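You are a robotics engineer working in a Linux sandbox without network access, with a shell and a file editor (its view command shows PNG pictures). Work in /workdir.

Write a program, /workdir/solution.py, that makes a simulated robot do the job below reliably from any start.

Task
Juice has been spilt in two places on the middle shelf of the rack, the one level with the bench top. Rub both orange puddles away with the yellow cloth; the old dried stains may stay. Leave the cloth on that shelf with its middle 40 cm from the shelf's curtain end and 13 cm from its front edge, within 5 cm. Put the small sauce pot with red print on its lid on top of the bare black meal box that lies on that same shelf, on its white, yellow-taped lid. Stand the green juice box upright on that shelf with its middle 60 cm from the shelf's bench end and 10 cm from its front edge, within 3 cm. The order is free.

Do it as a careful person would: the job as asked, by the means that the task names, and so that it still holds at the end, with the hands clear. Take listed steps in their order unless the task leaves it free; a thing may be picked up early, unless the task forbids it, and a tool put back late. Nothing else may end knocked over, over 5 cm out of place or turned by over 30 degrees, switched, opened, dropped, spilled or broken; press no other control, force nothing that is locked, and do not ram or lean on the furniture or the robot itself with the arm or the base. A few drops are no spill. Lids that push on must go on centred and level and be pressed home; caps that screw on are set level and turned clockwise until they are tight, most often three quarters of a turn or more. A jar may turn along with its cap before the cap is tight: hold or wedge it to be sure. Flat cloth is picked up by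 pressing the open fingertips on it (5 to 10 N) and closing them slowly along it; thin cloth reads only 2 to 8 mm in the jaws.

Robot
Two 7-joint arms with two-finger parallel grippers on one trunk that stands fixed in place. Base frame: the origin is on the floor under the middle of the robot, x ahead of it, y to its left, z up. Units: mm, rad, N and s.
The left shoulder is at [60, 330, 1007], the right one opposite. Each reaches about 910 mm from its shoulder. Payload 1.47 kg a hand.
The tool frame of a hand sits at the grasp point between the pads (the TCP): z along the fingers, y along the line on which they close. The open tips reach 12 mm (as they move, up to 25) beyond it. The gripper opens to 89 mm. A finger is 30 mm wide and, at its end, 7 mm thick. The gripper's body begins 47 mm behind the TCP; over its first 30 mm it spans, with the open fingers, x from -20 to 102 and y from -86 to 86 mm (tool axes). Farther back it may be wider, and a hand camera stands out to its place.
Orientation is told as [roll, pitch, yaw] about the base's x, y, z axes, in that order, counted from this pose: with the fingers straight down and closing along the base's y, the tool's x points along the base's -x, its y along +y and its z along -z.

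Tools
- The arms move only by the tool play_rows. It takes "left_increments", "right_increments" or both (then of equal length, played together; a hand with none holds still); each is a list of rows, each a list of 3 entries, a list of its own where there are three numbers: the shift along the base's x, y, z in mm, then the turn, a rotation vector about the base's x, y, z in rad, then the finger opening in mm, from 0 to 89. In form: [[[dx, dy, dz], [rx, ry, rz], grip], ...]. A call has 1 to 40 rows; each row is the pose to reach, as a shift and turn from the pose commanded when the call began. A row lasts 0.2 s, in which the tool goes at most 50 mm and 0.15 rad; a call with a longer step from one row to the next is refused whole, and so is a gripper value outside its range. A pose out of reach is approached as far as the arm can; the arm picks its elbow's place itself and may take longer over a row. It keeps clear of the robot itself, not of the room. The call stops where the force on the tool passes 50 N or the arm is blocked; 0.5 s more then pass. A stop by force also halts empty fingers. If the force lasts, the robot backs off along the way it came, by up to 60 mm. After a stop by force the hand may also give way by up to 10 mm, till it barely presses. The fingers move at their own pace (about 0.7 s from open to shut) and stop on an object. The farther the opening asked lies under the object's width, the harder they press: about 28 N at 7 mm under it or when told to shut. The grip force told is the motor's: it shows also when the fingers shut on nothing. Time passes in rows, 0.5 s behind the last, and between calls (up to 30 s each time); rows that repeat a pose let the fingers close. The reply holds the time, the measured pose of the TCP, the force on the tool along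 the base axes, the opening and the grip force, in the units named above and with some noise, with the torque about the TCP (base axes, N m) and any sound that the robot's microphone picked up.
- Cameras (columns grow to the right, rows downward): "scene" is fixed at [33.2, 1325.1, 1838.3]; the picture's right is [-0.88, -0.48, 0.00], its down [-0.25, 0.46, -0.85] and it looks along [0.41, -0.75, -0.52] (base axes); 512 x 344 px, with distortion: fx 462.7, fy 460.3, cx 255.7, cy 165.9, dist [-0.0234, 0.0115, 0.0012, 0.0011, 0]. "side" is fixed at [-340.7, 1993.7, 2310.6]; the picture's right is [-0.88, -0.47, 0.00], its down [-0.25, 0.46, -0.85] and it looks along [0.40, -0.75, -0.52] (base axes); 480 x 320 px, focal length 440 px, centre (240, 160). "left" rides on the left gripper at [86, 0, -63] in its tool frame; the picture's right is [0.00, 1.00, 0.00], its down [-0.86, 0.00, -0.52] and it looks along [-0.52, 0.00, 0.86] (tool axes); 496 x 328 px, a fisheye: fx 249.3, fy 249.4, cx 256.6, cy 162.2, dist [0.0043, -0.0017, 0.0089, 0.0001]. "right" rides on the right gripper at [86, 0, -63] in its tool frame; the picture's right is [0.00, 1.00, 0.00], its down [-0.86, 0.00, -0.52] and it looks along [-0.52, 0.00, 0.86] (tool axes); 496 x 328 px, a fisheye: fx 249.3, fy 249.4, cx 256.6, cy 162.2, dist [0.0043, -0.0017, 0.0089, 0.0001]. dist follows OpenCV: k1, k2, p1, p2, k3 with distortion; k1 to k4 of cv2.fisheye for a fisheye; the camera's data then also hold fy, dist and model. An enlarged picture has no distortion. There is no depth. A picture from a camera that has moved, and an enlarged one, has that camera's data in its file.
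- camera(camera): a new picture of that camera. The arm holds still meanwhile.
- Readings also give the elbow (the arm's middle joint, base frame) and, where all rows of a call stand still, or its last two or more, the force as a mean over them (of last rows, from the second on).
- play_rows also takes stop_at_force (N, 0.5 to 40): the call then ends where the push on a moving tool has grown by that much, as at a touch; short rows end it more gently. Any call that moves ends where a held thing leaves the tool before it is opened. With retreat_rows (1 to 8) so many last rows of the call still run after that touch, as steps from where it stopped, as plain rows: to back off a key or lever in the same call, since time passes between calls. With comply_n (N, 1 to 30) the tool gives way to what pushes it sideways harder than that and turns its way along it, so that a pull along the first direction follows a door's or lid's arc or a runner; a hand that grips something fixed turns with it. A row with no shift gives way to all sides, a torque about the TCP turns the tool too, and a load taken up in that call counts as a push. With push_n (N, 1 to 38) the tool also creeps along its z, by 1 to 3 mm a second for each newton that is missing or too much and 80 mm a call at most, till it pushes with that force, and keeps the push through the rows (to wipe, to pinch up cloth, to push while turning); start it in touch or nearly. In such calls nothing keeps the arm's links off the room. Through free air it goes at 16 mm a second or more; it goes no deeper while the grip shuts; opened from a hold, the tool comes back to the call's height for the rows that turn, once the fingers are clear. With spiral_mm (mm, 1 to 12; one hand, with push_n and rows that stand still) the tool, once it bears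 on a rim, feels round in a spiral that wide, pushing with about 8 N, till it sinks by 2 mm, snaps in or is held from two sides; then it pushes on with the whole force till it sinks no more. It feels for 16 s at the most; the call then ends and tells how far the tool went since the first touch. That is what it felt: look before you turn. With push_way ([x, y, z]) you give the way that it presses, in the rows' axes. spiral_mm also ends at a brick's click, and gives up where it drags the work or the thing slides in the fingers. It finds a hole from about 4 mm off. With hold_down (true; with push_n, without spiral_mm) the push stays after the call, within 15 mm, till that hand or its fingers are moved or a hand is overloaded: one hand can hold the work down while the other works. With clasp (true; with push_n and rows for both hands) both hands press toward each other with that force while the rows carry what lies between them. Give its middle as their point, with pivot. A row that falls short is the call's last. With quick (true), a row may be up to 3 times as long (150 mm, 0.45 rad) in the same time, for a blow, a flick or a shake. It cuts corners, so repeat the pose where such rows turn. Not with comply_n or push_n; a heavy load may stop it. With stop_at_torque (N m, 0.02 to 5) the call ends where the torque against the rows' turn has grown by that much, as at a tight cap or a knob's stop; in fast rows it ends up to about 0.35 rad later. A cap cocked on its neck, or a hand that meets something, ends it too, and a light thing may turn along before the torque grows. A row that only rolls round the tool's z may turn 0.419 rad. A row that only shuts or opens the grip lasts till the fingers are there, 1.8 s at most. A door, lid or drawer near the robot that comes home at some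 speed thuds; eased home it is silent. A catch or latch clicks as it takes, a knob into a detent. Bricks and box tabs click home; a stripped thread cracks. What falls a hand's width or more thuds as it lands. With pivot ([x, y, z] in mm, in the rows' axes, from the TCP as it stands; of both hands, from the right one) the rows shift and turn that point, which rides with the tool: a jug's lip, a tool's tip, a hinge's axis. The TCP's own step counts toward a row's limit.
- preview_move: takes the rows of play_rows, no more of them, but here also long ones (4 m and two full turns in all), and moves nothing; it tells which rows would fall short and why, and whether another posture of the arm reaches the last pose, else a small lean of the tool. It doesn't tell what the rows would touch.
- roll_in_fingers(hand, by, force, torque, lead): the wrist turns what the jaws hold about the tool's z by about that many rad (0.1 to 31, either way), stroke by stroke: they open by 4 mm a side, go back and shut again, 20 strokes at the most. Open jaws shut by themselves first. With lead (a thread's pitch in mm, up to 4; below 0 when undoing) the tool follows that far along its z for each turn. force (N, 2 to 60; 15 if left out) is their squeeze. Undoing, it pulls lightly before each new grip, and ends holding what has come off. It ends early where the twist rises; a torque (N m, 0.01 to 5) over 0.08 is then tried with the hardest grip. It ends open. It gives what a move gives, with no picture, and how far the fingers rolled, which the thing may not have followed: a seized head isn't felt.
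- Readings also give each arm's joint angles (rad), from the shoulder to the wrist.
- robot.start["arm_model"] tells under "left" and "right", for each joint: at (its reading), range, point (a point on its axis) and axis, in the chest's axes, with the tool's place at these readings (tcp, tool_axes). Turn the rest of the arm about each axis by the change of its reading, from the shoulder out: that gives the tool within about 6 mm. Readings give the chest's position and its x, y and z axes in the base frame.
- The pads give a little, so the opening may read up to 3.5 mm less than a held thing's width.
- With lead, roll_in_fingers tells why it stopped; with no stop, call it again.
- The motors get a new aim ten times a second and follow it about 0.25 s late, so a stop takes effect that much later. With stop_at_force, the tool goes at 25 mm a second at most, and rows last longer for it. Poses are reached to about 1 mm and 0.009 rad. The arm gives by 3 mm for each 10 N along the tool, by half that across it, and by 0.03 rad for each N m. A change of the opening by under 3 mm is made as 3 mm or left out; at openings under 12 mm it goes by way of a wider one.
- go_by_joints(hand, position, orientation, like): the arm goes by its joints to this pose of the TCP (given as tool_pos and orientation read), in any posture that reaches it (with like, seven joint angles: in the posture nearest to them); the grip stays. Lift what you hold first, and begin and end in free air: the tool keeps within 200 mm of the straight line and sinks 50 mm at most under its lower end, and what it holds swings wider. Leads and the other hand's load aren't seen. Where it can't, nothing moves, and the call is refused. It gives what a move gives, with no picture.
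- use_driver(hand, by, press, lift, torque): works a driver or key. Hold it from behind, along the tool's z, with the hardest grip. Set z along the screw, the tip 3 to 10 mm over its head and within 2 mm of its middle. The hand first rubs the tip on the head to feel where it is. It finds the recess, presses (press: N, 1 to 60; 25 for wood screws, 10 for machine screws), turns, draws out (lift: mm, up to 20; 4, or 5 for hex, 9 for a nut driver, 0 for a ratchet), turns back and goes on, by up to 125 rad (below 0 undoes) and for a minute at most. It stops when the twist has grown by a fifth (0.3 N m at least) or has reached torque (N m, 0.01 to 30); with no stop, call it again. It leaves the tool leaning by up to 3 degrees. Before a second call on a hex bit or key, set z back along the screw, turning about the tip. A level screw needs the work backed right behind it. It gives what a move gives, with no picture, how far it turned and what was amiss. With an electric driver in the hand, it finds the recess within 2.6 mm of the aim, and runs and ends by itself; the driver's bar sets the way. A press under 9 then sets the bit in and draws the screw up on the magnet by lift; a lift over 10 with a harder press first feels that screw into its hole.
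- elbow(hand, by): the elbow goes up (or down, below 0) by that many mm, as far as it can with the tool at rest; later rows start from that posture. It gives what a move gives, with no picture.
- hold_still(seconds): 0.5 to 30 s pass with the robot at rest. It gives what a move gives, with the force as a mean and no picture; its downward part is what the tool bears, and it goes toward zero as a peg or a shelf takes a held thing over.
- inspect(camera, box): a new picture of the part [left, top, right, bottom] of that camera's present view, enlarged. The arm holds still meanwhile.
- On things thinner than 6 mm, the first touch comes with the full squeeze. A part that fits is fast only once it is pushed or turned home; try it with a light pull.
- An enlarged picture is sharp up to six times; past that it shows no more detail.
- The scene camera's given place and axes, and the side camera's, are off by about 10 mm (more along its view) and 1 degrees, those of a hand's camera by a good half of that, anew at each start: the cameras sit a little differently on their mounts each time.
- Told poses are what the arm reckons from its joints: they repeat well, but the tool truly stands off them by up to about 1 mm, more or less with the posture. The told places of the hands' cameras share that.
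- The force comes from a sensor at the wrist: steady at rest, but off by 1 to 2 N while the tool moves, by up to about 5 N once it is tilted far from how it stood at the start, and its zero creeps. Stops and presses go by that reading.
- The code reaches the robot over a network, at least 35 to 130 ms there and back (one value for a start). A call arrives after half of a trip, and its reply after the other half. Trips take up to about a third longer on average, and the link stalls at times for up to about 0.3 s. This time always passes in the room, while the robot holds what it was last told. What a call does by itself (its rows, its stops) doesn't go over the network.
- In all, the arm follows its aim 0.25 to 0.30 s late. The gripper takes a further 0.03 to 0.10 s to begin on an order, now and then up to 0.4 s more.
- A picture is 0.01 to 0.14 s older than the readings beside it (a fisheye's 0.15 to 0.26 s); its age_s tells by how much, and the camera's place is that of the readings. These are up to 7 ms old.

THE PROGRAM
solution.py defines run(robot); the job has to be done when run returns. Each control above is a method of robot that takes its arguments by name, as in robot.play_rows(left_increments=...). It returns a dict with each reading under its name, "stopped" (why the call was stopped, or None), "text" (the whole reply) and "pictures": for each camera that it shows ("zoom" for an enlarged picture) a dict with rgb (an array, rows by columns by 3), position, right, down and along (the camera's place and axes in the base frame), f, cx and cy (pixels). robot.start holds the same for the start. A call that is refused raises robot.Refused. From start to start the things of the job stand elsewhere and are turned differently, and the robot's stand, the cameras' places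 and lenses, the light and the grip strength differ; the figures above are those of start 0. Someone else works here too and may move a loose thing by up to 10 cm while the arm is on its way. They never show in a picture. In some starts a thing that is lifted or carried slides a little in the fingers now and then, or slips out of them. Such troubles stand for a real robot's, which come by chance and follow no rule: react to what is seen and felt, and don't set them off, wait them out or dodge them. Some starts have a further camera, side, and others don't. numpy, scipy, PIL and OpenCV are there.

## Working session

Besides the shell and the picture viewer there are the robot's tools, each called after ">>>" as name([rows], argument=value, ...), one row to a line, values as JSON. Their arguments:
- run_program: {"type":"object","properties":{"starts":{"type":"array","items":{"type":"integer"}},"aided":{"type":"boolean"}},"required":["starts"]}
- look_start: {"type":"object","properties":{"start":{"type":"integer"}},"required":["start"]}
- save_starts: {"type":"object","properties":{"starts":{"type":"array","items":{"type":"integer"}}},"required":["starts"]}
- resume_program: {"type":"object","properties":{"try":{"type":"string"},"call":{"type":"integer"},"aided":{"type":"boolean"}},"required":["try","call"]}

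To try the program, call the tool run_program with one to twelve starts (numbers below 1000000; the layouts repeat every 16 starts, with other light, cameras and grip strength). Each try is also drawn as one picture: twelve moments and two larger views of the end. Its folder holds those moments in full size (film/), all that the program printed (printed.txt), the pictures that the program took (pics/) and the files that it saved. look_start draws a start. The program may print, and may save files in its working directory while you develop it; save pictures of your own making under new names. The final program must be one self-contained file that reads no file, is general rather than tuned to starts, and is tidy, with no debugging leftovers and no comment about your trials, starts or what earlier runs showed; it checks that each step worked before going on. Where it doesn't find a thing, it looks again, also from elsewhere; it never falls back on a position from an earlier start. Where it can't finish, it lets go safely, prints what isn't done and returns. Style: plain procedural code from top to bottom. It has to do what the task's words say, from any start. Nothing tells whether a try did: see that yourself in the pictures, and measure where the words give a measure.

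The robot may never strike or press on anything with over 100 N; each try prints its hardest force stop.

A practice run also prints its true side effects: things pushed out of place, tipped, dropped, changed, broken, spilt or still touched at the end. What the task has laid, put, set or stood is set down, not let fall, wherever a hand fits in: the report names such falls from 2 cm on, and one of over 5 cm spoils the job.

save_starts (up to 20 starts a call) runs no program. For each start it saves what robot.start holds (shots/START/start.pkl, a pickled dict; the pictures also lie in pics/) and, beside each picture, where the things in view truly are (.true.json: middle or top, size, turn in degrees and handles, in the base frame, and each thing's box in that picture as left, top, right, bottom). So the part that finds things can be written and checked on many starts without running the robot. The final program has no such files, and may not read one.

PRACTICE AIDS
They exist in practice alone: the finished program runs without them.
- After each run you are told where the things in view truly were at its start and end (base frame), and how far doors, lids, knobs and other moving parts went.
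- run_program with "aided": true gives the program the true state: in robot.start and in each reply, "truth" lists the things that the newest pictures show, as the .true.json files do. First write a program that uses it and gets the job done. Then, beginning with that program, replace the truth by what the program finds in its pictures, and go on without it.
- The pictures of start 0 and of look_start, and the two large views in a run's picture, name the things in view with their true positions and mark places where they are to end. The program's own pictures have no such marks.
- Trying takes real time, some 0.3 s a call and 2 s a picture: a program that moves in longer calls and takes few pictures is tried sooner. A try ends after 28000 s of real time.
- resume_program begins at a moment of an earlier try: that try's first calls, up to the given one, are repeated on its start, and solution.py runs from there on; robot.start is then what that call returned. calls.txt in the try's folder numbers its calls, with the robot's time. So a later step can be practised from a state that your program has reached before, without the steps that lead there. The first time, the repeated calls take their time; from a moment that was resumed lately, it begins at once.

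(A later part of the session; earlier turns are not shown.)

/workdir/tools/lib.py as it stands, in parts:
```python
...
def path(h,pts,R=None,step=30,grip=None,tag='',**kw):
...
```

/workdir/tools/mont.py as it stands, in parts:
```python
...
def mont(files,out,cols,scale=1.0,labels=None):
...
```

>>> run_program(starts=[129,130,131,132,133,134,135,136,137,138,139,140], aided=false)

```text
start 129: the program ran to its end; ended at 168 s after 75 calls; force stops 0; side effects: none; picture: runs/025_start129/film.png
truly, at the start (base frame, mm): cleaning cloth middle [670.0, 350.0, 921.0], its own corners [[591.0, 417.0, 912.0], [588.0, 403.0, 918.0], [580.0, 404.0, 923.0], [600.0, 418.0, 930.0]], 29% lying open; middle rack shelf top [759.0, 150.0, 909.0], turned -90.0 degrees; chilli sauce pot middle [845.0, -121.0, 925.0], turned 62.0 degrees; taped box of rice middle [670.0, -268.0, 934.0], turned -34.0 degrees; juice box middle [750.0, 10.0, 968.0], turned -90.0 degrees; bag of order one middle [645.0, -57.0, 1481.0]; order slip middle [599.0, 44.0, 1479.0], its own corners [[554.0, 89.0, 1351.0], [546.0, 27.0, 1358.0], [641.0, 6.0, 1605.0], [648.0, 62.0, 1593.0]], 44% lying open; order slip middle [579.0, 329.0, 1456.0], its own corners [[550.0, 336.0, 1334.0], [550.0, 274.0, 1339.0], [626.0, 314.0, 1577.0], [625.0, 373.0, 1572.0]], 37% lying open; lid middle [750.0, 10.0, 1025.0], turned -90.0 degrees; bag of order two middle [635.0, 252.0, 1474.0]
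truly, at the end (base frame, mm): cleaning cloth middle [685.0, 351.0, 922.0], its own corners [[615.0, 425.0, 912.0], [610.0, 411.0, 918.0], [601.0, 411.0, 923.0], [619.0, 428.0, 929.0]], 26% lying open; middle rack shelf top [759.0, 150.0, 909.0], turned -90.0 degrees; chilli sauce pot middle [671.0, -272.0, 976.0], turned 77.0 degrees; taped box of rice middle [670.0, -268.0, 934.0], turned -34.0 degrees; juice box middle [650.0, 148.0, 968.0], turned -76.0 degrees; order slip middle [579.0, 329.0, 1456.0], its own corners [[550.0, 336.0, 1334.0], [550.0, 274.0, 1339.0], [626.0, 314.0, 1577.0], [625.0, 373.0, 1572.0]], 37% lying open; lid middle [650.0, 148.0, 1025.0], turned -76.0 degrees; bag of order two middle [635.0, 252.0, 1474.0]
truly, parts that move: spray bottle trigger turns from 0 (shut) to 20 (open) degrees: -0 at the start, -0 to -0 on the way, -0 at the end

start 130: the program ran to its end; ended at 217 s after 106 calls; force stops 0; side effects: none; picture: runs/025_start130/film.png
truly, at the start (base frame, mm): cleaning cloth middle [620.0, 400.0, 921.0], its own corners [[541.0, 467.0, 912.0], [538.0, 453.0, 918.0], [530.0, 454.0, 923.0], [550.0, 468.0, 930.0]], 29% lying open; middle rack shelf top [709.0, 200.0, 909.0], turned -90.0 degrees; chilli sauce pot middle [652.0, -298.0, 925.0], turned -146.0 degrees; taped box of rice middle [614.0, -155.0, 934.0], turned -177.0 degrees; juice box middle [700.0, 60.0, 968.0], turned -90.0 degrees; lid middle [700.0, 60.0, 1025.0], turned -90.0 degrees; order slip middle [529.0, 379.0, 1456.0], its own corners [[500.0, 386.0, 1334.0], [500.0, 324.0, 1339.0], [576.0, 364.0, 1577.0], [575.0, 423.0, 1572.0]], 37% lying open; bag of order two middle [585.0, 302.0, 1474.0]; bag of order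 one middle [595.0, -7.0, 1481.0]; order slip middle [549.0, 94.0, 1479.0], its own corners [[504.0, 139.0, 1351.0], [496.0, 77.0, 1358.0], [591.0, 56.0, 1605.0], [598.0, 112.0, 1593.0]], 44% lying open; order label middle [763.0, -301.0, 1106.0], its own corners [[741.0, -264.0, 1069.0], [757.0, -340.0, 1069.0], [781.0, -340.0, 1144.0], [778.0, -262.0, 1144.0]], 59% lying open
truly, at the end (base frame, mm): cleaning cloth middle [634.0, 401.0, 923.0], its own corners [[561.0, 470.0, 912.0], [556.0, 457.0, 918.0], [549.0, 458.0, 923.0], [569.0, 475.0, 929.0]], 25% lying open; middle rack shelf top [709.0, 200.0, 909.0], turned -90.0 degrees; chilli sauce pot middle [617.0, -154.0, 976.0], turned -95.0 degrees; taped box of rice middle [614.0, -155.0, 934.0], turned -177.0 degrees; juice box middle [599.0, 199.0, 968.0], turned -73.0 degrees; lid middle [599.0, 199.0, 1025.0], turned -73.0 degrees; order slip middle [529.0, 379.0, 1456.0], its own corners [[500.0, 386.0, 1334.0], [500.0, 324.0, 1339.0], [576.0, 364.0, 1577.0], [575.0, 423.0, 1572.0]], 37% lying open; bag of order two middle [585.0, 302.0, 1474.0]; order label middle [763.0, -301.0, 1106.0], its own corners [[741.0, -264.0, 1069.0], [757.0, -340.0, 1069.0], [781.0, -340.0, 1144.0], [778.0, -262.0, 1144.0]], 59% lying open; bag of order three middle [574.0, 609.0, 1476.0]
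truly, parts that move: spray bottle trigger turns from 0 (shut) to 20 (open) degrees: -0 at the start, -0 to -0 on the way, -0 at the end

start 131: the program ran to its end; ended at 167 s after 69 calls; force stops 0; side effects: none; picture: runs/025_start131/film.png
truly, at the start (base frame, mm): cleaning cloth middle [620.0, 400.0, 921.0], its own corners [[541.0, 467.0, 912.0], [538.0, 453.0, 918.0], [530.0, 454.0, 923.0], [550.0, 468.0, 930.0]], 29% lying open; middle rack shelf top [709.0, 200.0, 909.0], turned -90.0 degrees; chilli sauce pot middle [787.0, -34.0, 925.0], turned 146.0 degrees; taped box of rice middle [572.0, -177.0, 934.0], turned 49.0 degrees; juice box middle [700.0, 60.0, 968.0], turned -90.0 degrees; order slip middle [529.0, 379.0, 1456.0], its own corners [[500.0, 386.0, 1334.0], [500.0, 324.0, 1339.0], [576.0, 364.0, 1577.0], [575.0, 423.0, 1572.0]], 37% lying open; bag of order two middle [585.0, 302.0, 1474.0]; order slip middle [549.0, 94.0, 1479.0], its own corners [[504.0, 139.0, 1351.0], [496.0, 77.0, 1358.0], [591.0, 56.0, 1605.0], [598.0, 112.0, 1593.0]], 44% lying open; bag of order one middle [595.0, -7.0, 1481.0]; bag of order three middle [574.0, 609.0, 1476.0]; order slip middle [520.0, 712.0, 1421.0], its own corners [[497.0, 750.0, 1272.0], [496.0, 690.0, 1259.0], [566.0, 681.0, 1578.0], [567.0, 746.0, 1577.0]], 27% lying open; lid middle [700.0, 60.0, 1025.0], turned -90.0 degrees
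truly, at the end (base frame, mm): cleaning cloth middle [634.0, 403.0, 924.0], its own corners [[557.0, 468.0, 912.0], [553.0, 454.0, 918.0], [546.0, 458.0, 923.0], [569.0, 474.0, 928.0]], 25% lying open; middle rack shelf top [709.0, 200.0, 909.0], turned -90.0 degrees; chilli sauce pot middle [573.0, -178.0, 976.0], turned 117.0 degrees; taped box of rice middle [572.0, -177.0, 934.0], turned 49.0 degrees; juice box middle [597.0, 199.0, 968.0], turned -71.0 degrees; lid middle [597.0, 199.0, 1025.0], turned -71.0 degrees; order slip middle [529.0, 379.0, 1456.0], its own corners [[500.0, 386.0, 1334.0], [500.0, 324.0, 1339.0], [576.0, 364.0, 1577.0], [575.0, 423.0, 1572.0]], 37% lying open; bag of order two middle [585.0, 302.0, 1474.0]; order label middle [763.0, -301.0, 1106.0], its own corners [[741.0, -264.0, 1069.0], [757.0, -340.0, 1069.0], [781.0, -340.0, 1144.0], [778.0, -262.0, 1144.0]], 59% lying open; bag of order three middle [574.0, 609.0, 1476.0]

start 132: the program ran to its end; ended at 158 s after 67 calls; force stops 0; side effects: none; picture: runs/025_start132/film.png
truly, at the start (base frame, mm): cleaning cloth middle [620.0, 199.0, 921.0], its own corners [[541.0, 267.0, 912.0], [538.0, 253.0, 918.0], [530.0, 254.0, 923.0], [550.0, 267.0, 930.0]], 29% lying open; middle rack shelf top [709.0, 0.0, 909.0], turned -90.0 degrees; chilli sauce pot middle [863.0, -102.0, 925.0], turned -128.0 degrees; taped box of rice middle [656.0, -267.0, 934.0], turned -20.0 degrees; juice box middle [700.0, -140.0, 968.0], turned -90.0 degrees; order slip middle [529.0, 178.0, 1456.0], its own corners [[500.0, 186.0, 1334.0], [500.0, 124.0, 1339.0], [576.0, 164.0, 1577.0], [575.0, 223.0, 1572.0]], 37% lying open; lid middle [700.0, -140.0, 1025.0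], turned -90.0 degrees; bag of order two middle [585.0, 102.0, 1474.0]; order slip middle [549.0, -106.0, 1479.0], its own corners [[504.0, -61.0, 1351.0], [496.0, -123.0, 1358.0], [591.0, -144.0, 1605.0], [598.0, -88.0, 1593.0]], 44% lying open; bag of order one middle [595.0, -208.0, 1481.0]; bag of order three middle [574.0, 409.0, 1476.0]; order slip middle [520.0, 512.0, 1421.0], its own corners [[497.0, 549.0, 1272.0], [496.0, 490.0, 1259.0], [566.0, 480.0, 1578.0], [567.0, 546.0, 1577.0]], 27% lying open
truly, at the end (base frame, mm): cleaning cloth middle [634.0, 200.0, 925.0], its own corners [[571.0, 275.0, 912.0], [567.0, 266.0, 918.0], [559.0, 267.0, 923.0], [575.0, 277.0, 930.0]], 25% lying open; middle rack shelf top [709.0, 0.0, 909.0], turned -90.0 degrees; chilli sauce pot middle [657.0, -268.0, 976.0], turned -106.0 degrees; taped box of rice middle [656.0, -267.0, 934.0], turned -20.0 degrees; juice box middle [598.0, -1.0, 968.0], turned -70.0 degrees; order slip middle [520.0, 512.0, 1421.0], its own corners [[497.0, 549.0, 1272.0], [496.0, 490.0, 1259.0], [566.0, 480.0, 1578.0], [567.0, 546.0, 1577.0]], 27% lying open; bag of order three middle [574.0, 409.0, 1476.0]; order slip middle [529.0, 178.0, 1456.0], its own corners [[500.0, 186.0, 1334.0], [500.0, 124.0, 1339.0], [576.0, 164.0, 1577.0], [575.0, 223.0, 1572.0]], 37% lying open; bag of order one middle [595.0, -208.0, 1481.0]; order label middle [763.0, -502.0, 1106.0], its own corners [[740.0, -464.0, 1069.0], [757.0, -540.0, 1069.0], [781.0, -540.0, 1144.0], [778.0, -462.0, 1144.0]], 59% lying open

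start 133: the program ran to its end; ended at 156 s after 69 calls; force stops 0; side effects: none; picture: runs/025_start133/film.png
truly, at the start (base frame, mm): cleaning cloth middle [670.0, 449.0, 921.0], its own corners [[591.0, 517.0, 912.0], [588.0, 503.0, 918.0], [581.0, 504.0, 923.0], [600.0, 517.0, 930.0]], 29% lying open; middle rack shelf top [759.0, 250.0, 909.0], turned -90.0 degrees; chilli sauce pot middle [727.0, -150.0, 925.0], turned -96.0 degrees; taped box of rice middle [608.0, -148.0, 934.0], turned 75.0 degrees; juice box middle [750.0, 110.0, 968.0], turned -90.0 degrees; order slip middle [599.0, 144.0, 1479.0], its own corners [[554.0, 189.0, 1351.0], [546.0, 127.0, 1358.0], [641.0, 106.0, 1605.0], [648.0, 162.0, 1593.0]], 44% lying open; bag of order one middle [645.0, 42.0, 1481.0]; order slip middle [579.0, 428.0, 1456.0], its own corners [[550.0, 436.0, 1334.0], [550.0, 374.0, 1339.0], [626.0, 414.0, 1577.0], [625.0, 473.0, 1572.0]], 37% lying open; bag of order two middle [635.0, 352.0, 1474.0]
truly, at the end (base frame, mm): cleaning cloth middle [683.0, 452.0, 923.0], its own corners [[612.0, 522.0, 912.0], [606.0, 508.0, 918.0], [598.0, 510.0, 923.0], [616.0, 525.0, 929.0]], 26% lying open; middle rack shelf top [759.0, 250.0, 909.0], turned -90.0 degrees; chilli sauce pot middle [608.0, -146.0, 976.0], turned -74.0 degrees; taped box of rice middle [608.0, -148.0, 934.0], turned 75.0 degrees; juice box middle [648.0, 248.0, 968.0], turned -64.0 degrees; lid middle [648.0, 248.0, 1025.0], turned -64.0 degrees; order slip middle [579.0, 428.0, 1456.0], its own corners [[550.0, 436.0, 1334.0], [550.0, 374.0, 1339.0], [626.0, 414.0, 1577.0], [625.0, 473.0, 1572.0]], 37% lying open; bag of order two middle [635.0, 352.0,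 1474.0]

start 134: the program ran to its end; ended at 158 s after 64 calls; force stops 0; side effects: none; picture: runs/025_start134/film.png
truly, at the start (base frame, mm): cleaning cloth middle [620.0, 500.0, 921.0], its own corners [[541.0, 567.0, 912.0], [538.0, 553.0, 918.0], [530.0, 554.0, 923.0], [550.0, 568.0, 930.0]], 29% lying open; middle rack shelf top [709.0, 300.0, 909.0], turned -90.0 degrees; chilli sauce pot middle [753.0, 26.0, 925.0], turned -145.0 degrees; taped box of rice middle [558.0, 157.0, 934.0], turned 91.0 degrees; juice box middle [700.0, 160.0, 968.0], turned -90.0 degrees; order slip middle [529.0, 479.0, 1456.0], its own corners [[500.0, 486.0, 1334.0], [500.0, 424.0, 1339.0], [576.0, 464.0, 1577.0], [575.0, 523.0, 1572.0]], 37% lying open; bag of order two middle [585.0, 402.0, 1474.0]; bag of order one middle [595.0, 93.0, 1481.0]; order slip middle [549.0, 194.0, 1479.0], its own corners [[504.0, 239.0, 1351.0], [496.0, 177.0, 1358.0], [591.0, 156.0, 1605.0], [598.0, 212.0, 1593.0]], 44% lying open; lid middle [700.0, 160.0, 1025.0], turned -90.0 degrees
truly, at the end (base frame, mm): cleaning cloth middle [633.0, 500.0, 924.0], its own corners [[560.0, 570.0, 912.0], [555.0, 557.0, 918.0], [547.0, 558.0, 923.0], [568.0, 574.0, 929.0]], 25% lying open; middle rack shelf top [709.0, 300.0, 909.0], turned -90.0 degrees; chilli sauce pot middle [558.0, 157.0, 976.0], turned -125.0 degrees; taped box of rice middle [558.0, 157.0, 934.0], turned 91.0 degrees; juice box middle [606.0, 297.0, 968.0], turned -19.0 degrees; lid middle [606.0, 297.0, 1025.0], turned -19.0 degrees; order slip middle [529.0, 479.0, 1456.0], its own corners [[500.0, 486.0, 1334.0], [500.0, 424.0, 1339.0], [576.0, 464.0, 1577.0], [575.0, 523.0, 1572.0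]], 37% lying open; bag of order two middle [585.0, 402.0, 1474.0]; order slip middle [549.0, 194.0, 1479.0], its own corners [[504.0, 239.0, 1351.0], [496.0, 177.0, 1358.0], [591.0, 156.0, 1605.0], [598.0, 212.0, 1593.0]], 44% lying open; order label middle [763.0, -201.0, 1106.0], its own corners [[741.0, -164.0, 1069.0], [757.0, -240.0, 1069.0], [781.0, -240.0, 1144.0], [778.0, -162.0, 1144.0]], 59% lying open

start 135: the program ran to its end; ended at 183 s after 78 calls; force stops 0; side effects: none; picture: runs/025_start135/film.png
truly, at the start (base frame, mm): cleaning cloth middle [720.0, 500.0, 921.0], its own corners [[641.0, 567.0, 912.0], [638.0, 553.0, 918.0], [630.0, 554.0, 923.0], [650.0, 568.0, 930.0]], 29% lying open; middle rack shelf top [809.0, 300.0, 909.0], turned -90.0 degrees; chilli sauce pot middle [704.0, -129.0, 925.0], turned -12.0 degrees; taped box of rice middle [680.0, 40.0, 934.0], turned -90.0 degrees; juice box middle [800.0, 160.0, 968.0], turned -90.0 degrees
truly, at the end (base frame, mm): cleaning cloth middle [738.0, 500.0, 924.0], its own corners [[671.0, 573.0, 912.0], [664.0, 561.0, 917.0], [656.0, 561.0, 923.0], [676.0, 576.0, 929.0]], 25% lying open; middle rack shelf top [809.0, 300.0, 909.0], turned -90.0 degrees; chilli sauce pot middle [680.0, 37.0, 976.0], turned 7.0 degrees; taped box of rice middle [680.0, 40.0, 934.0], turned -90.0 degrees; juice box middle [700.0, 299.0, 968.0], turned -92.0 degrees; lid middle [700.0, 299.0, 1025.0], turned -92.0 degrees; order slip middle [629.0, 479.0, 1456.0], its own corners [[600.0, 486.0, 1334.0], [600.0, 424.0, 1339.0], [676.0, 464.0, 1577.0], [675.0, 523.0, 1572.0]], 37% lying open

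start 136: the program ran to its end; ended at 187 s after 77 calls; force stops 0; side effects: none; picture: runs/025_start136/film.png
truly, at the start (base frame, mm): cleaning cloth middle [620.0, 299.0, 921.0], its own corners [[541.0, 367.0, 912.0], [538.0, 353.0, 918.0], [530.0, 354.0, 923.0], [550.0, 367.0, 930.0]], 29% lying open; middle rack shelf top [709.0, 100.0, 909.0], turned -90.0 degrees; chilli sauce pot middle [735.0, -202.0, 925.0], turned -4.0 degrees; taped box of rice middle [585.0, -225.0, 934.0], turned 177.0 degrees; juice box middle [700.0, -40.0, 968.0], turned -90.0 degrees; order slip middle [529.0, 278.0, 1456.0], its own corners [[500.0, 286.0, 1334.0], [500.0, 224.0, 1339.0], [576.0, 264.0, 1577.0], [575.0, 323.0, 1572.0]], 37% lying open; bag of order two middle [585.0, 202.0, 1474.0]; lid middle [700.0, -40.0, 1025.0], turned -90.0 degrees; order slip middle [549.0, -6.0, 1479.0], its own corners [[504.0, 39.0, 1351.0], [496.0, -23.0, 1358.0], [591.0, -44.0, 1605.0], [598.0, 12.0, 1593.0]], 44% lying open; bag of order one middle [595.0, -108.0, 1481.0]
truly, at the end (base frame, mm): cleaning cloth middle [631.0, 298.0, 927.0], its own corners [[555.0, 359.0, 912.0], [551.0, 345.0, 917.0], [545.0, 348.0, 922.0], [565.0, 364.0, 925.0]], 23% lying open; middle rack shelf top [709.0, 100.0, 909.0], turned -90.0 degrees; chilli sauce pot middle [586.0, -225.0, 976.0], turned 37.0 degrees; taped box of rice middle [585.0, -225.0, 934.0], turned 177.0 degrees; juice box middle [597.0, 100.0, 968.0], turned -76.0 degrees; order slip middle [529.0, 278.0, 1456.0], its own corners [[500.0, 286.0, 1334.0], [500.0, 224.0, 1339.0], [576.0, 264.0, 1577.0], [575.0, 323.0, 1572.0]], 37% lying open; lid middle [597.0, 100.0, 1025.0], turned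 -76.0 degrees; order slip middle [520.0, 612.0, 1421.0], its own corners [[497.0, 649.0, 1272.0], [496.0, 590.0, 1259.0], [566.0, 580.0, 1578.0], [567.0, 646.0, 1577.0]], 27% lying open; bag of order three middle [574.0, 509.0, 1476.0]; bag of order two middle [585.0, 202.0, 1474.0]; order label middle [763.0, -402.0, 1106.0], its own corners [[740.0, -364.0, 1069.0], [757.0, -440.0, 1069.0], [781.0, -440.0, 1144.0], [778.0, -362.0, 1144.0]], 59% lying open

start 137: the program ran to its end; ended at 158 s after 66 calls; force stops 0; side effects: none; picture: runs/025_start137/film.png
truly, at the start (base frame, mm): cleaning cloth middle [720.0, 399.0, 921.0], its own corners [[641.0, 467.0, 912.0], [638.0, 453.0, 918.0], [631.0, 454.0, 923.0], [650.0, 467.0, 930.0]], 29% lying open; middle rack shelf top [809.0, 200.0, 909.0], turned -90.0 degrees; chilli sauce pot middle [923.0, 135.0, 925.0], turned 5.0 degrees; taped box of rice middle [705.0, -126.0, 934.0], turned 95.0 degrees; juice box middle [800.0, 60.0, 968.0], turned -90.0 degrees; order slip middle [629.0, 378.0, 1456.0], its own corners [[600.0, 386.0, 1334.0], [600.0, 324.0, 1339.0], [676.0, 364.0, 1577.0], [675.0, 423.0, 1572.0]], 37% lying open; bag of order two middle [685.0, 302.0, 1474.0]; order slip middle [649.0, 94.0, 1479.0], its own corners [[604.0, 139.0, 1351.0], [596.0, 77.0, 1358.0], [691.0, 56.0, 1605.0], [698.0, 112.0, 1593.0]], 44% lying open
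truly, at the end (base frame, mm): cleaning cloth middle [734.0, 401.0, 923.0], its own corners [[660.0, 470.0, 912.0], [655.0, 456.0, 918.0], [649.0, 460.0, 924.0], [673.0, 476.0, 929.0]], 25% lying open; middle rack shelf top [809.0, 200.0, 909.0], turned -90.0 degrees; chilli sauce pot middle [706.0, -125.0, 976.0], turned 4.0 degrees; taped box of rice middle [705.0, -126.0, 934.0], turned 95.0 degrees; juice box middle [700.0, 200.0, 968.0], turned -98.0 degrees; lid middle [700.0, 200.0, 1025.0], turned -98.0 degrees; order slip middle [629.0, 378.0, 1456.0], its own corners [[600.0, 386.0, 1334.0], [600.0, 324.0, 1339.0], [676.0, 364.0, 1577.0], [675.0, 423.0, 1572.0]], 37% lying open

start 138: the program ran to its end; ended at 179 s after 76 calls; force stops 0; side effects: none; picture: runs/025_start138/film.png
truly, at the start (base frame, mm): cleaning cloth middle [620.0, 399.0, 921.0], its own corners [[541.0, 467.0, 912.0], [538.0, 453.0, 918.0], [531.0, 454.0, 923.0], [550.0, 467.0, 930.0]], 29% lying open; middle rack shelf top [709.0, 200.0, 909.0], turned -90.0 degrees; chilli sauce pot middle [840.0, -85.0, 925.0], turned -119.0 degrees; taped box of rice middle [608.0, -181.0, 934.0], turned 68.0 degrees; juice box middle [700.0, 60.0, 968.0], turned -90.0 degrees; order slip middle [529.0, 378.0, 1456.0], its own corners [[500.0, 386.0, 1334.0], [500.0, 324.0, 1339.0], [576.0, 364.0, 1577.0], [575.0, 423.0, 1572.0]], 37% lying open; bag of order one middle [595.0, -8.0, 1481.0]; bag of order two middle [585.0, 302.0, 1474.0]; order slip middle [549.0, 94.0, 1479.0], its own corners [[504.0, 139.0, 1351.0], [496.0, 77.0, 1358.0], [591.0, 56.0, 1605.0], [598.0, 112.0, 1593.0]], 44% lying open
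truly, at the end (base frame, mm): cleaning cloth middle [634.0, 403.0, 923.0], its own corners [[559.0, 471.0, 912.0], [555.0, 458.0, 918.0], [547.0, 459.0, 923.0], [570.0, 476.0, 929.0]], 25% lying open; middle rack shelf top [709.0, 200.0, 909.0], turned -90.0 degrees; chilli sauce pot middle [610.0, -183.0, 976.0], turned -123.0 degrees; taped box of rice middle [608.0, -181.0, 934.0], turned 68.0 degrees; juice box middle [599.0, 202.0, 968.0], turned -72.0 degrees; lid middle [599.0, 202.0, 1025.0], turned -72.0 degrees; order slip middle [529.0, 378.0, 1456.0], its own corners [[500.0, 386.0, 1334.0], [500.0, 324.0, 1339.0], [576.0, 364.0, 1577.0], [575.0, 423.0, 1572.0]], 37% lying open; bag of order two middle [585.0, 302.0, 1474.0]; order label middle [763.0, -302.0, 1106.0], its own corners [[740.0, -264.0, 1069.0], [757.0, -340.0, 1069.0], [781.0, -340.0, 1144.0], [778.0, -262.0, 1144.0]], 59% lying open; bag of order three middle [574.0, 609.0, 1476.0]

start 139: the program ran to its end; ended at 173 s after 72 calls; force stops 0; side effects: none; picture: runs/025_start139/film.png
truly, at the start (base frame, mm): cleaning cloth middle [670.0, 349.0, 921.0], its own corners [[591.0, 417.0, 912.0], [588.0, 403.0, 918.0], [580.0, 404.0, 923.0], [600.0, 417.0, 930.0]], 29% lying open; middle rack shelf top [759.0, 150.0, 909.0], turned -90.0 degrees; chilli sauce pot middle [848.0, -145.0, 925.0], turned 46.0 degrees; taped box of rice middle [644.0, -243.0, 934.0], turned -117.0 degrees; juice box middle [750.0, 10.0, 968.0], turned -90.0 degrees; order slip middle [599.0, 44.0, 1479.0], its own corners [[554.0, 89.0, 1351.0], [546.0, 27.0, 1358.0], [641.0, 6.0, 1605.0], [648.0, 62.0, 1593.0]], 44% lying open; bag of order one middle [645.0, -58.0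, 1481.0]; lid middle [750.0, 10.0, 1025.0], turned -90.0 degrees; bag of order two middle [635.0, 252.0, 1474.0]
truly, at the end (base frame, mm): cleaning cloth middle [683.0, 350.0, 922.0], its own corners [[613.0, 422.0, 912.0], [608.0, 409.0, 918.0], [598.0, 410.0, 923.0], [619.0, 427.0, 929.0]], 26% lying open; middle rack shelf top [759.0, 150.0, 909.0], turned -90.0 degrees; chilli sauce pot middle [646.0, -245.0, 976.0], turned 33.0 degrees; taped box of rice middle [644.0, -243.0, 934.0], turned -117.0 degrees; juice box middle [647.0, 148.0, 968.0], turned -76.0 degrees; order slip middle [579.0, 328.0, 1456.0], its own corners [[550.0, 336.0, 1334.0], [550.0, 274.0, 1339.0], [626.0, 314.0, 1577.0], [625.0, 373.0, 1572.0]], 37% lying open; lid middle [647.0, 148.0, 1025.0], turned -76.0 degrees; bag of order two middle [635.0, 252.0, 1474.0]
truly, parts that move: spray bottle trigger turns from 0 (shut) to 20 (open) degrees: -0 at the start, -0 to -0 on the way, -0 at the end

start 140: the program ran to its end; ended at 154 s after 67 calls; force stops 0; side effects: none; picture: runs/025_start140/film.png
truly, at the start (base frame, mm): cleaning cloth middle [720.0, 399.0, 921.0], its own corners [[641.0, 467.0, 912.0], [638.0, 453.0, 918.0], [631.0, 454.0, 923.0], [650.0, 467.0, 930.0]], 29% lying open; middle rack shelf top [809.0, 200.0, 909.0], turned -90.0 degrees; chilli sauce pot middle [639.0, -231.0, 925.0], turned -81.0 degrees; taped box of rice middle [667.0, -57.0, 934.0], turned -175.0 degrees; juice box middle [800.0, 60.0, 968.0], turned -90.0 degrees; order slip middle [629.0, 378.0, 1456.0], its own corners [[600.0, 386.0, 1334.0], [600.0, 324.0, 1339.0], [676.0, 364.0, 1577.0], [675.0, 423.0, 1572.0]], 37% lying open
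truly, at the end (base frame, mm): cleaning cloth middle [732.0, 401.0, 923.0], its own corners [[657.0, 468.0, 912.0], [652.0, 455.0, 918.0], [645.0, 458.0, 923.0], [667.0, 475.0, 929.0]], 25% lying open; middle rack shelf top [809.0, 200.0, 909.0], turned -90.0 degrees; chilli sauce pot middle [667.0, -58.0, 976.0], turned -68.0 degrees; taped box of rice middle [667.0, -57.0, 934.0], turned -175.0 degrees; juice box middle [697.0, 197.0, 968.0], turned -76.0 degrees; lid middle [697.0, 197.0, 1025.0], turned -76.0 degrees; order slip middle [629.0, 378.0, 1456.0], its own corners [[600.0, 386.0, 1334.0], [600.0, 324.0, 1339.0], [676.0, 364.0, 1577.0], [675.0, 423.0, 1572.0]], 37% lying open
```

```bash
cd /workdir && for s in $(seq 129 140); do echo "$s: $(cat runs/025_start$s/printed.txt | head -5)"; done; ls runs/025_start129 runs/025_start129/film runs/025_start129/pics | head -80; cat tools/pics.py tools/mont.py
```

```text
129: 
130: 
131: 
132: 
133: 
134: 
135: 
136: 
137: 
138: 
139: 
140: 
runs/025_start129:
calls.txt
film
film.png
pics
printed.txt
solution.py

runs/025_start129/film:
00_0s.png
01_19s.png
02_34s.png
03_49s.png
04_60s.png
05_78s.png
06_91s.png
07_104s.png
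08_120s.png
09_136s.png
10_158s.png
11_168s.png

runs/025_start129/pics:
000_left.json
000_left.png
000_right.json
000_right.png
000_scene.json
000_scene.png
000_side.json
000_side.png
004_left.json
004_left.png
005_right.json
005_right.png
008_right.json
008_right.png
010_right.json
010_right.png
014_left.json
014_left.png
016_left.json
016_left.png
020_right.json
020_right.png
022_right.json
022_right.png
026_left.json
026_left.png
029_left.json
029_left.png
046_left.json
046_left.png
050_right.json
050_right.png
053_right.json
053_right.png
060_right.json
060_right.png
062_right.json
062_right.png
068_right.json
068_right.png
071_right.json
071_right.png
073_right.json
073_right.png
079_right.json
079_right.png
085_right.json
085_right.png
087_right.json
087_right.png
090_right.json
090_right.png
094_left.json
094_left.png
import sys,glob,cv2,os
from mont import mont
run=sorted(glob.glob('runs/'+sys.argv[1]+'*'))[-1]
pat=sys.argv[2].split(','); cols=int(sys.argv[3]); sc=float(sys.argv[4])
fs=[f for f in sorted(glob.glob(run+'/pics/*.png')) if not os.path.basename(f).startswith('000') and any(p in os.path.basename(f) for p in pat)]
if len(sys.argv)>5: fs=eval('fs['+sys.argv[5]+']')
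ims=[]
for f in fs:
    i=cv2.imread(f); ims.append(cv2.convertScaleAbs(i,alpha=min(2.5,100/i.mean())))
mont(ims,'v/a.png',cols,sc,[os.path.basename(f) for f in fs])
import sys,cv2,numpy as np
def mont(files,out,cols,scale=1.0,labels=None):
    ims=[cv2.imread(f) if isinstance(f,str) else f for f in files]
    ims=[cv2.resize(i,None,fx=scale,fy=scale,interpolation=cv2.INTER_CUBIC) for i in ims]
    h=max(i.shape[0] for i in ims); w=max(i.shape[1] for i in ims)
    rows=(len(ims)+cols-1)//cols
    M=np.zeros((rows*h,cols*w,3),np.uint8)
    for k,i in enumerate(ims):
        r,c=divmod(k,cols); M[r*h:r*h+i.shape[0],c*w:c*w+i.shape[1]]=i
        l=labels[k] if labels else (files[k][-28:] if isinstance(files[k],str) else str(k))
        cv2.putText(M,l,(c*w+3,r*h+12),0,0.4,(0,255,0),1)
    cv2.imwrite(out,M)
if __name__=='__main__':
    mont(sys.argv[4:],sys.argv[1],int(sys.argv[2]),float(sys.argv[3]))
```

View /workdir/runs/025_start130/film.png

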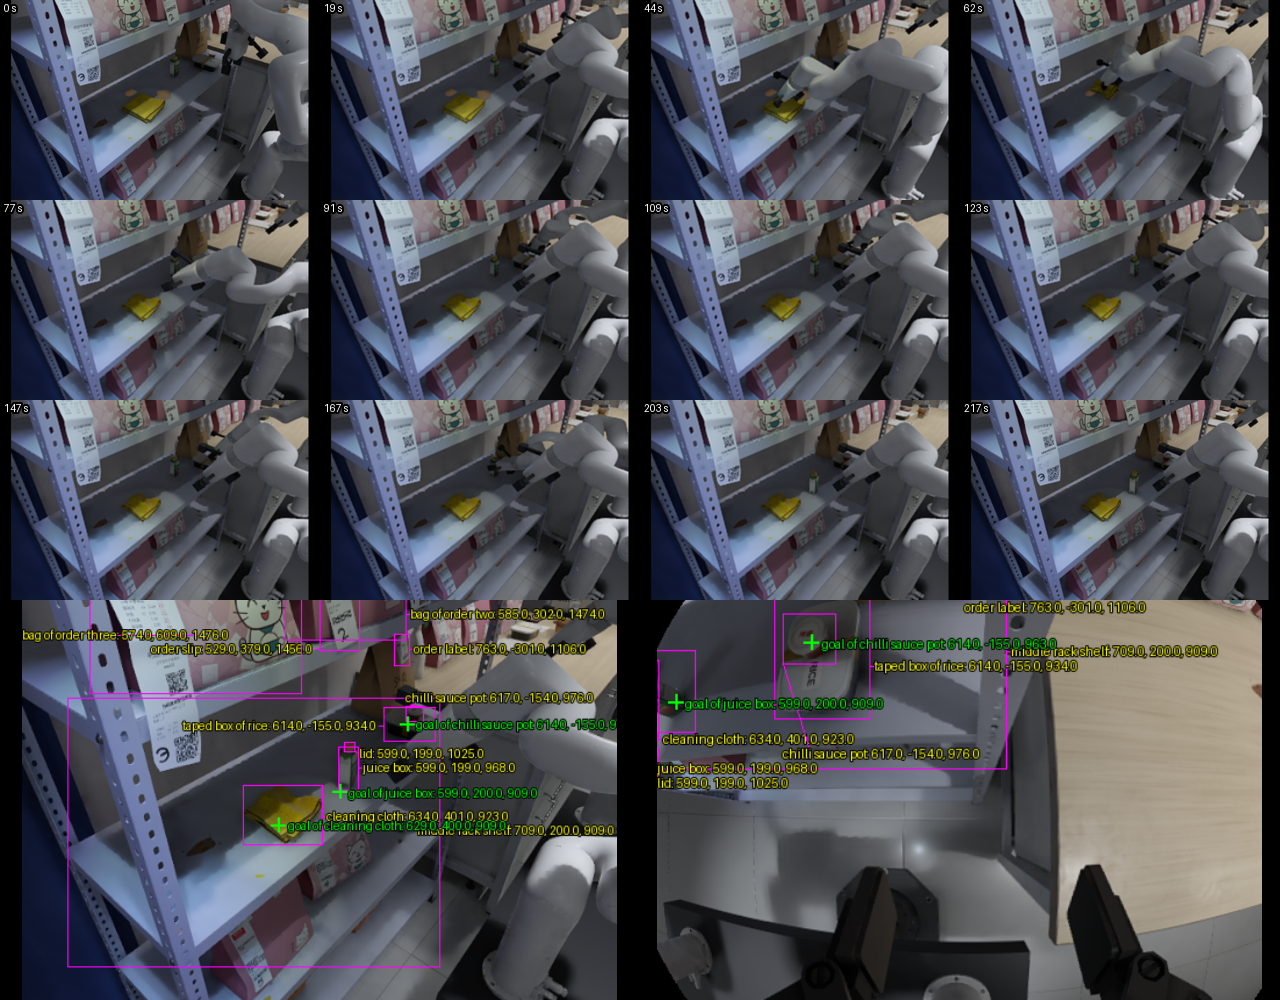

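```bash
cd /workdir && cat > tools/beforeafter.py <<'E'
import sys,glob,cv2,os,json,numpy as np
from mont import mont
run=sys.argv[1]; out=sys.argv[2]
ims=[];labs=[]
for s in sys.argv[3:]:
    d=f'runs/{run}_start{s}'
    fs=[f for f in sorted(glob.glob(d+'/pics/*_left.png')) if not os.path.basename(f).startswith('000')]
    calls=open(d+'/calls.txt').read().splitlines()
    k=next(i for i,l in enumerate(calls) if 'push_n' in l) if any('push_n' in l for l in calls) else None
    pick=[fs[2],fs[-1]]
    for f in pick:
        i=cv2.imread(f); ims.append(cv2.convertScaleAbs(i,alpha=min(2.5,110/i[:200].mean()))); labs.append(s+' '+os.path.basename(f))
mont(ims,out,4,0.8,labs)
E
head -50 runs/025_start129/calls.txt | cut -c1-150; python3 tools/beforeafter.py 025 v/ba1.png 129 130 131 132 133 134; python3 tools/beforeafter.py 025 v/ba2.png 135 136 137 138 139 140
```

```text
1 3.5 s go_by_joints
2 7.0 s go_by_joints
3 7.1 s camera
4 7.2 s camera
5 18.9 s play_rows
6 18.9 s camera
7 20.8 s play_rows
8 20.8 s camera
9 23.6 s play_rows
10 25.6 s play_rows
11 25.6 s camera
12 28.2 s play_rows
13 28.3 s camera
14 34.1 s play_rows
15 36.0 s play_rows
16 36.1 s camera
17 38.9 s play_rows
18 38.9 s camera
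19 43.1 s play_rows
20 45.0 s play_rows
21 45.1 s camera
22 48.8 s play_rows
23 48.9 s camera
24 51.5 s play_rows
25 53.6 s play_rows
26 55.0 s play_rows
27 60.4 s play_rows
28 69.0 s play_rows
29 77.6 s play_rows
30 79.3 s play_rows
31 80.1 s play_rows
32 82.3 s play_rows
33 83.9 s play_rows
34 85.9 s play_rows
35 86.0 s camera
36 91.2 s play_rows
37 96.0 s play_rows
38 96.1 s camera
39 98.7 s play_rows
40 98.8 s camera
41 101.6 s play_rows
42 102.8 s play_rows
43 103.9 s play_rows
44 113.8 s play_rows
45 113.8 s camera
46 115.9 s play_rows
47 115.9 s camera
48 119.0 s play_rows
49 120.4 s play_rows
50 122.0 s play_rows
```

View /workdir/v/ba1.png

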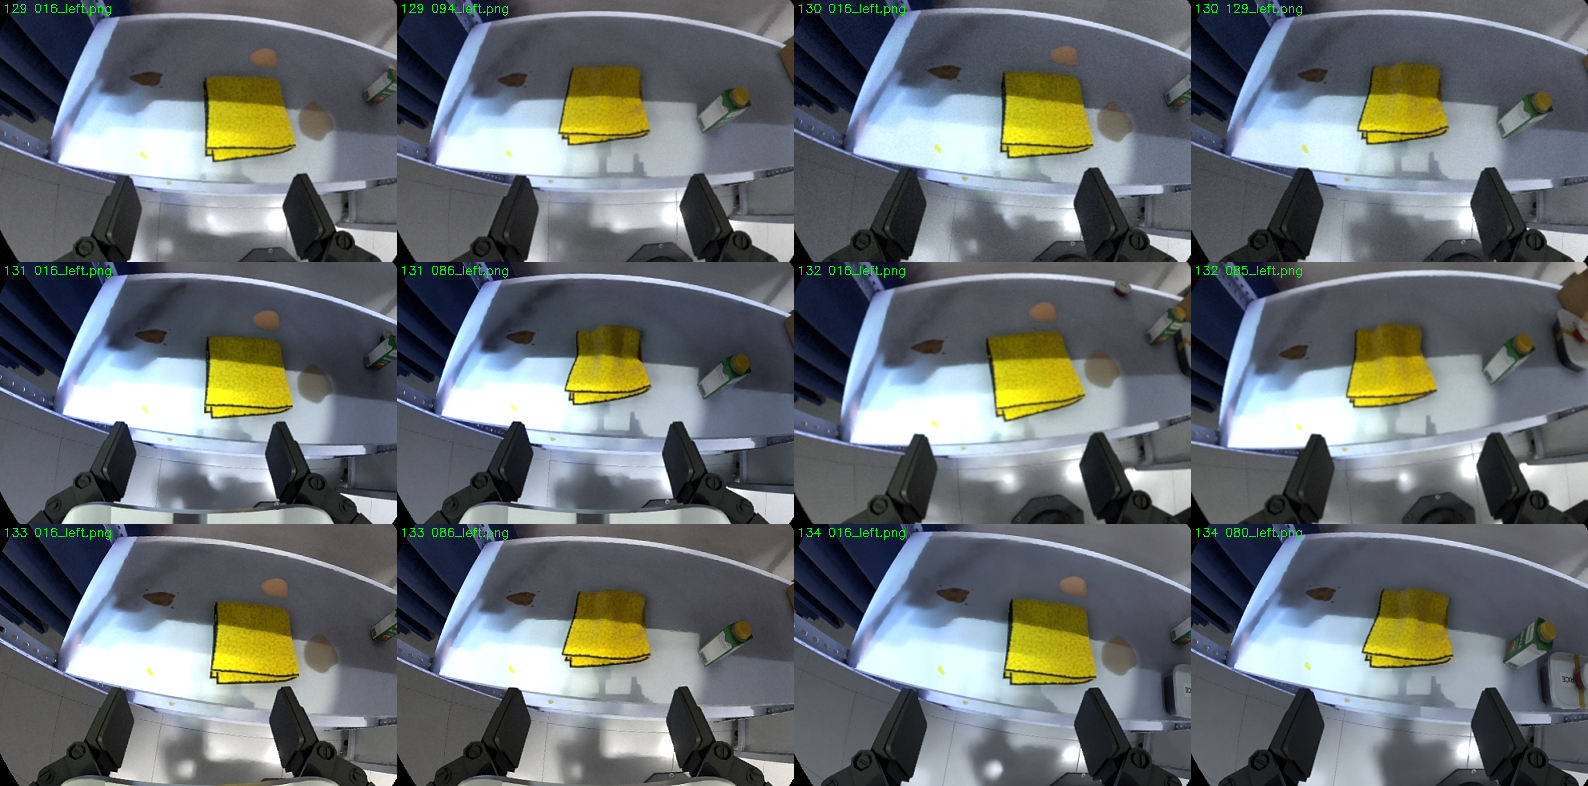

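View /workdir/v/ba2.png

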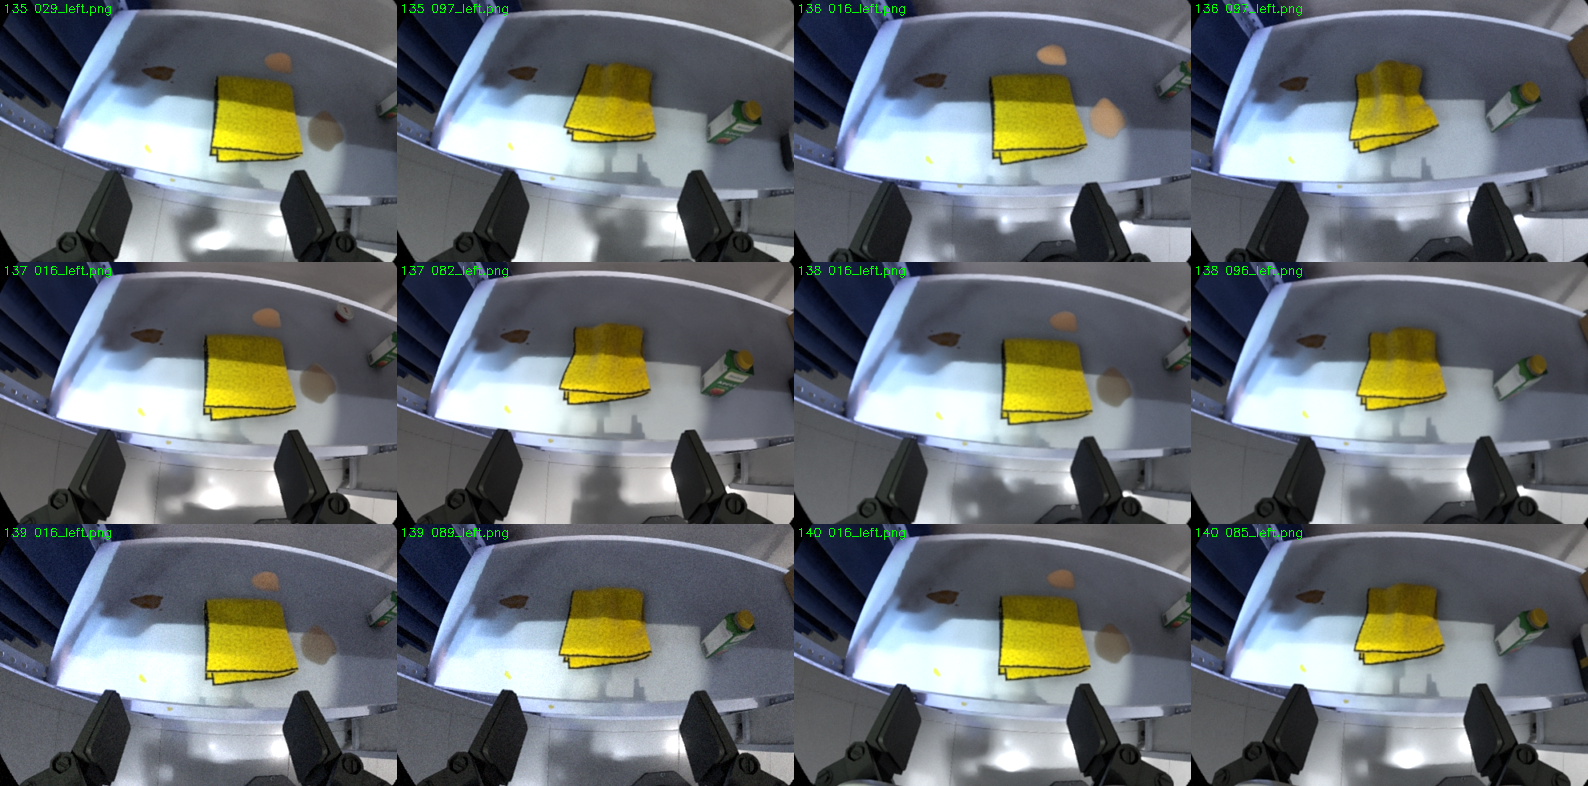

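```bash
cd /workdir && sed -n 30,110p runs/025_start130/calls.txt | awk '{printf "%s:%s:%s  ", $1,$2,$4} END{print ""}'; python3 tools/pics.py 025_start130 right 5 0.62 '2:27'; cp v/a.png v/s130.png
```

```text
30:79.9:camera  31:85.0:play_rows  32:86.2:go_by_joints  33:89.3:play_rows  34:89.4:camera  35:91.0:play_rows  36:91.1:camera  37:92.8:play_rows  38:92.9:camera  39:96.3:play_rows  40:96.5:camera  41:98.2:play_rows  42:98.3:camera  43:100.1:play_rows  44:100.2:camera  45:103.3:play_rows  46:103.4:camera  47:109.2:play_rows  48:109.3:camera  49:110.9:play_rows  50:111.0:camera  51:113.4:play_rows  52:113.5:camera  53:116.7:play_rows  54:116.8:camera  55:118.5:play_rows  56:118.6:camera  57:120.2:play_rows  58:120.4:camera  59:123.4:play_rows  60:123.5:camera  61:129.1:play_rows  62:129.2:camera  63:131.6:play_rows  64:131.7:camera  65:134.7:play_rows  66:136.5:play_rows  67:137.7:play_rows  68:147.2:play_rows  69:147.3:camera  70:149.4:play_rows  71:149.5:camera  72:152.7:play_rows  73:154.0:play_rows  74:155.8:play_rows  75:157.8:play_rows  76:157.9:camera  77:160.9:play_rows  78:161.0:camera  79:162.7:play_rows  80:162.8:camera  81:167.0:play_rows  82:169.7:play_rows  83:171.1:play_rows  84:175.3:play_rows  85:175.4:camera  86:180.8:play_rows  87:181.8:play_rows  88:183.5:play_rows  89:190.1:play_rows  90:191.7:go_by_joints  91:193.2:go_by_joints  92:194.6:go_by_joints  93:196.1:go_by_joints  94:197.5:go_by_joints  95:199.0:go_by_joints  96:200.4:go_by_joints  97:202.7:go_by_joints  98:204.3:go_by_joints  99:206.6:go_by_joints  100:208.6:play_rows  101:208.7:camera  102:210.2:play_rows  103:210.3:camera  104:213.7:play_rows  105:213.8:camera  106:216.9:play_rows  
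```

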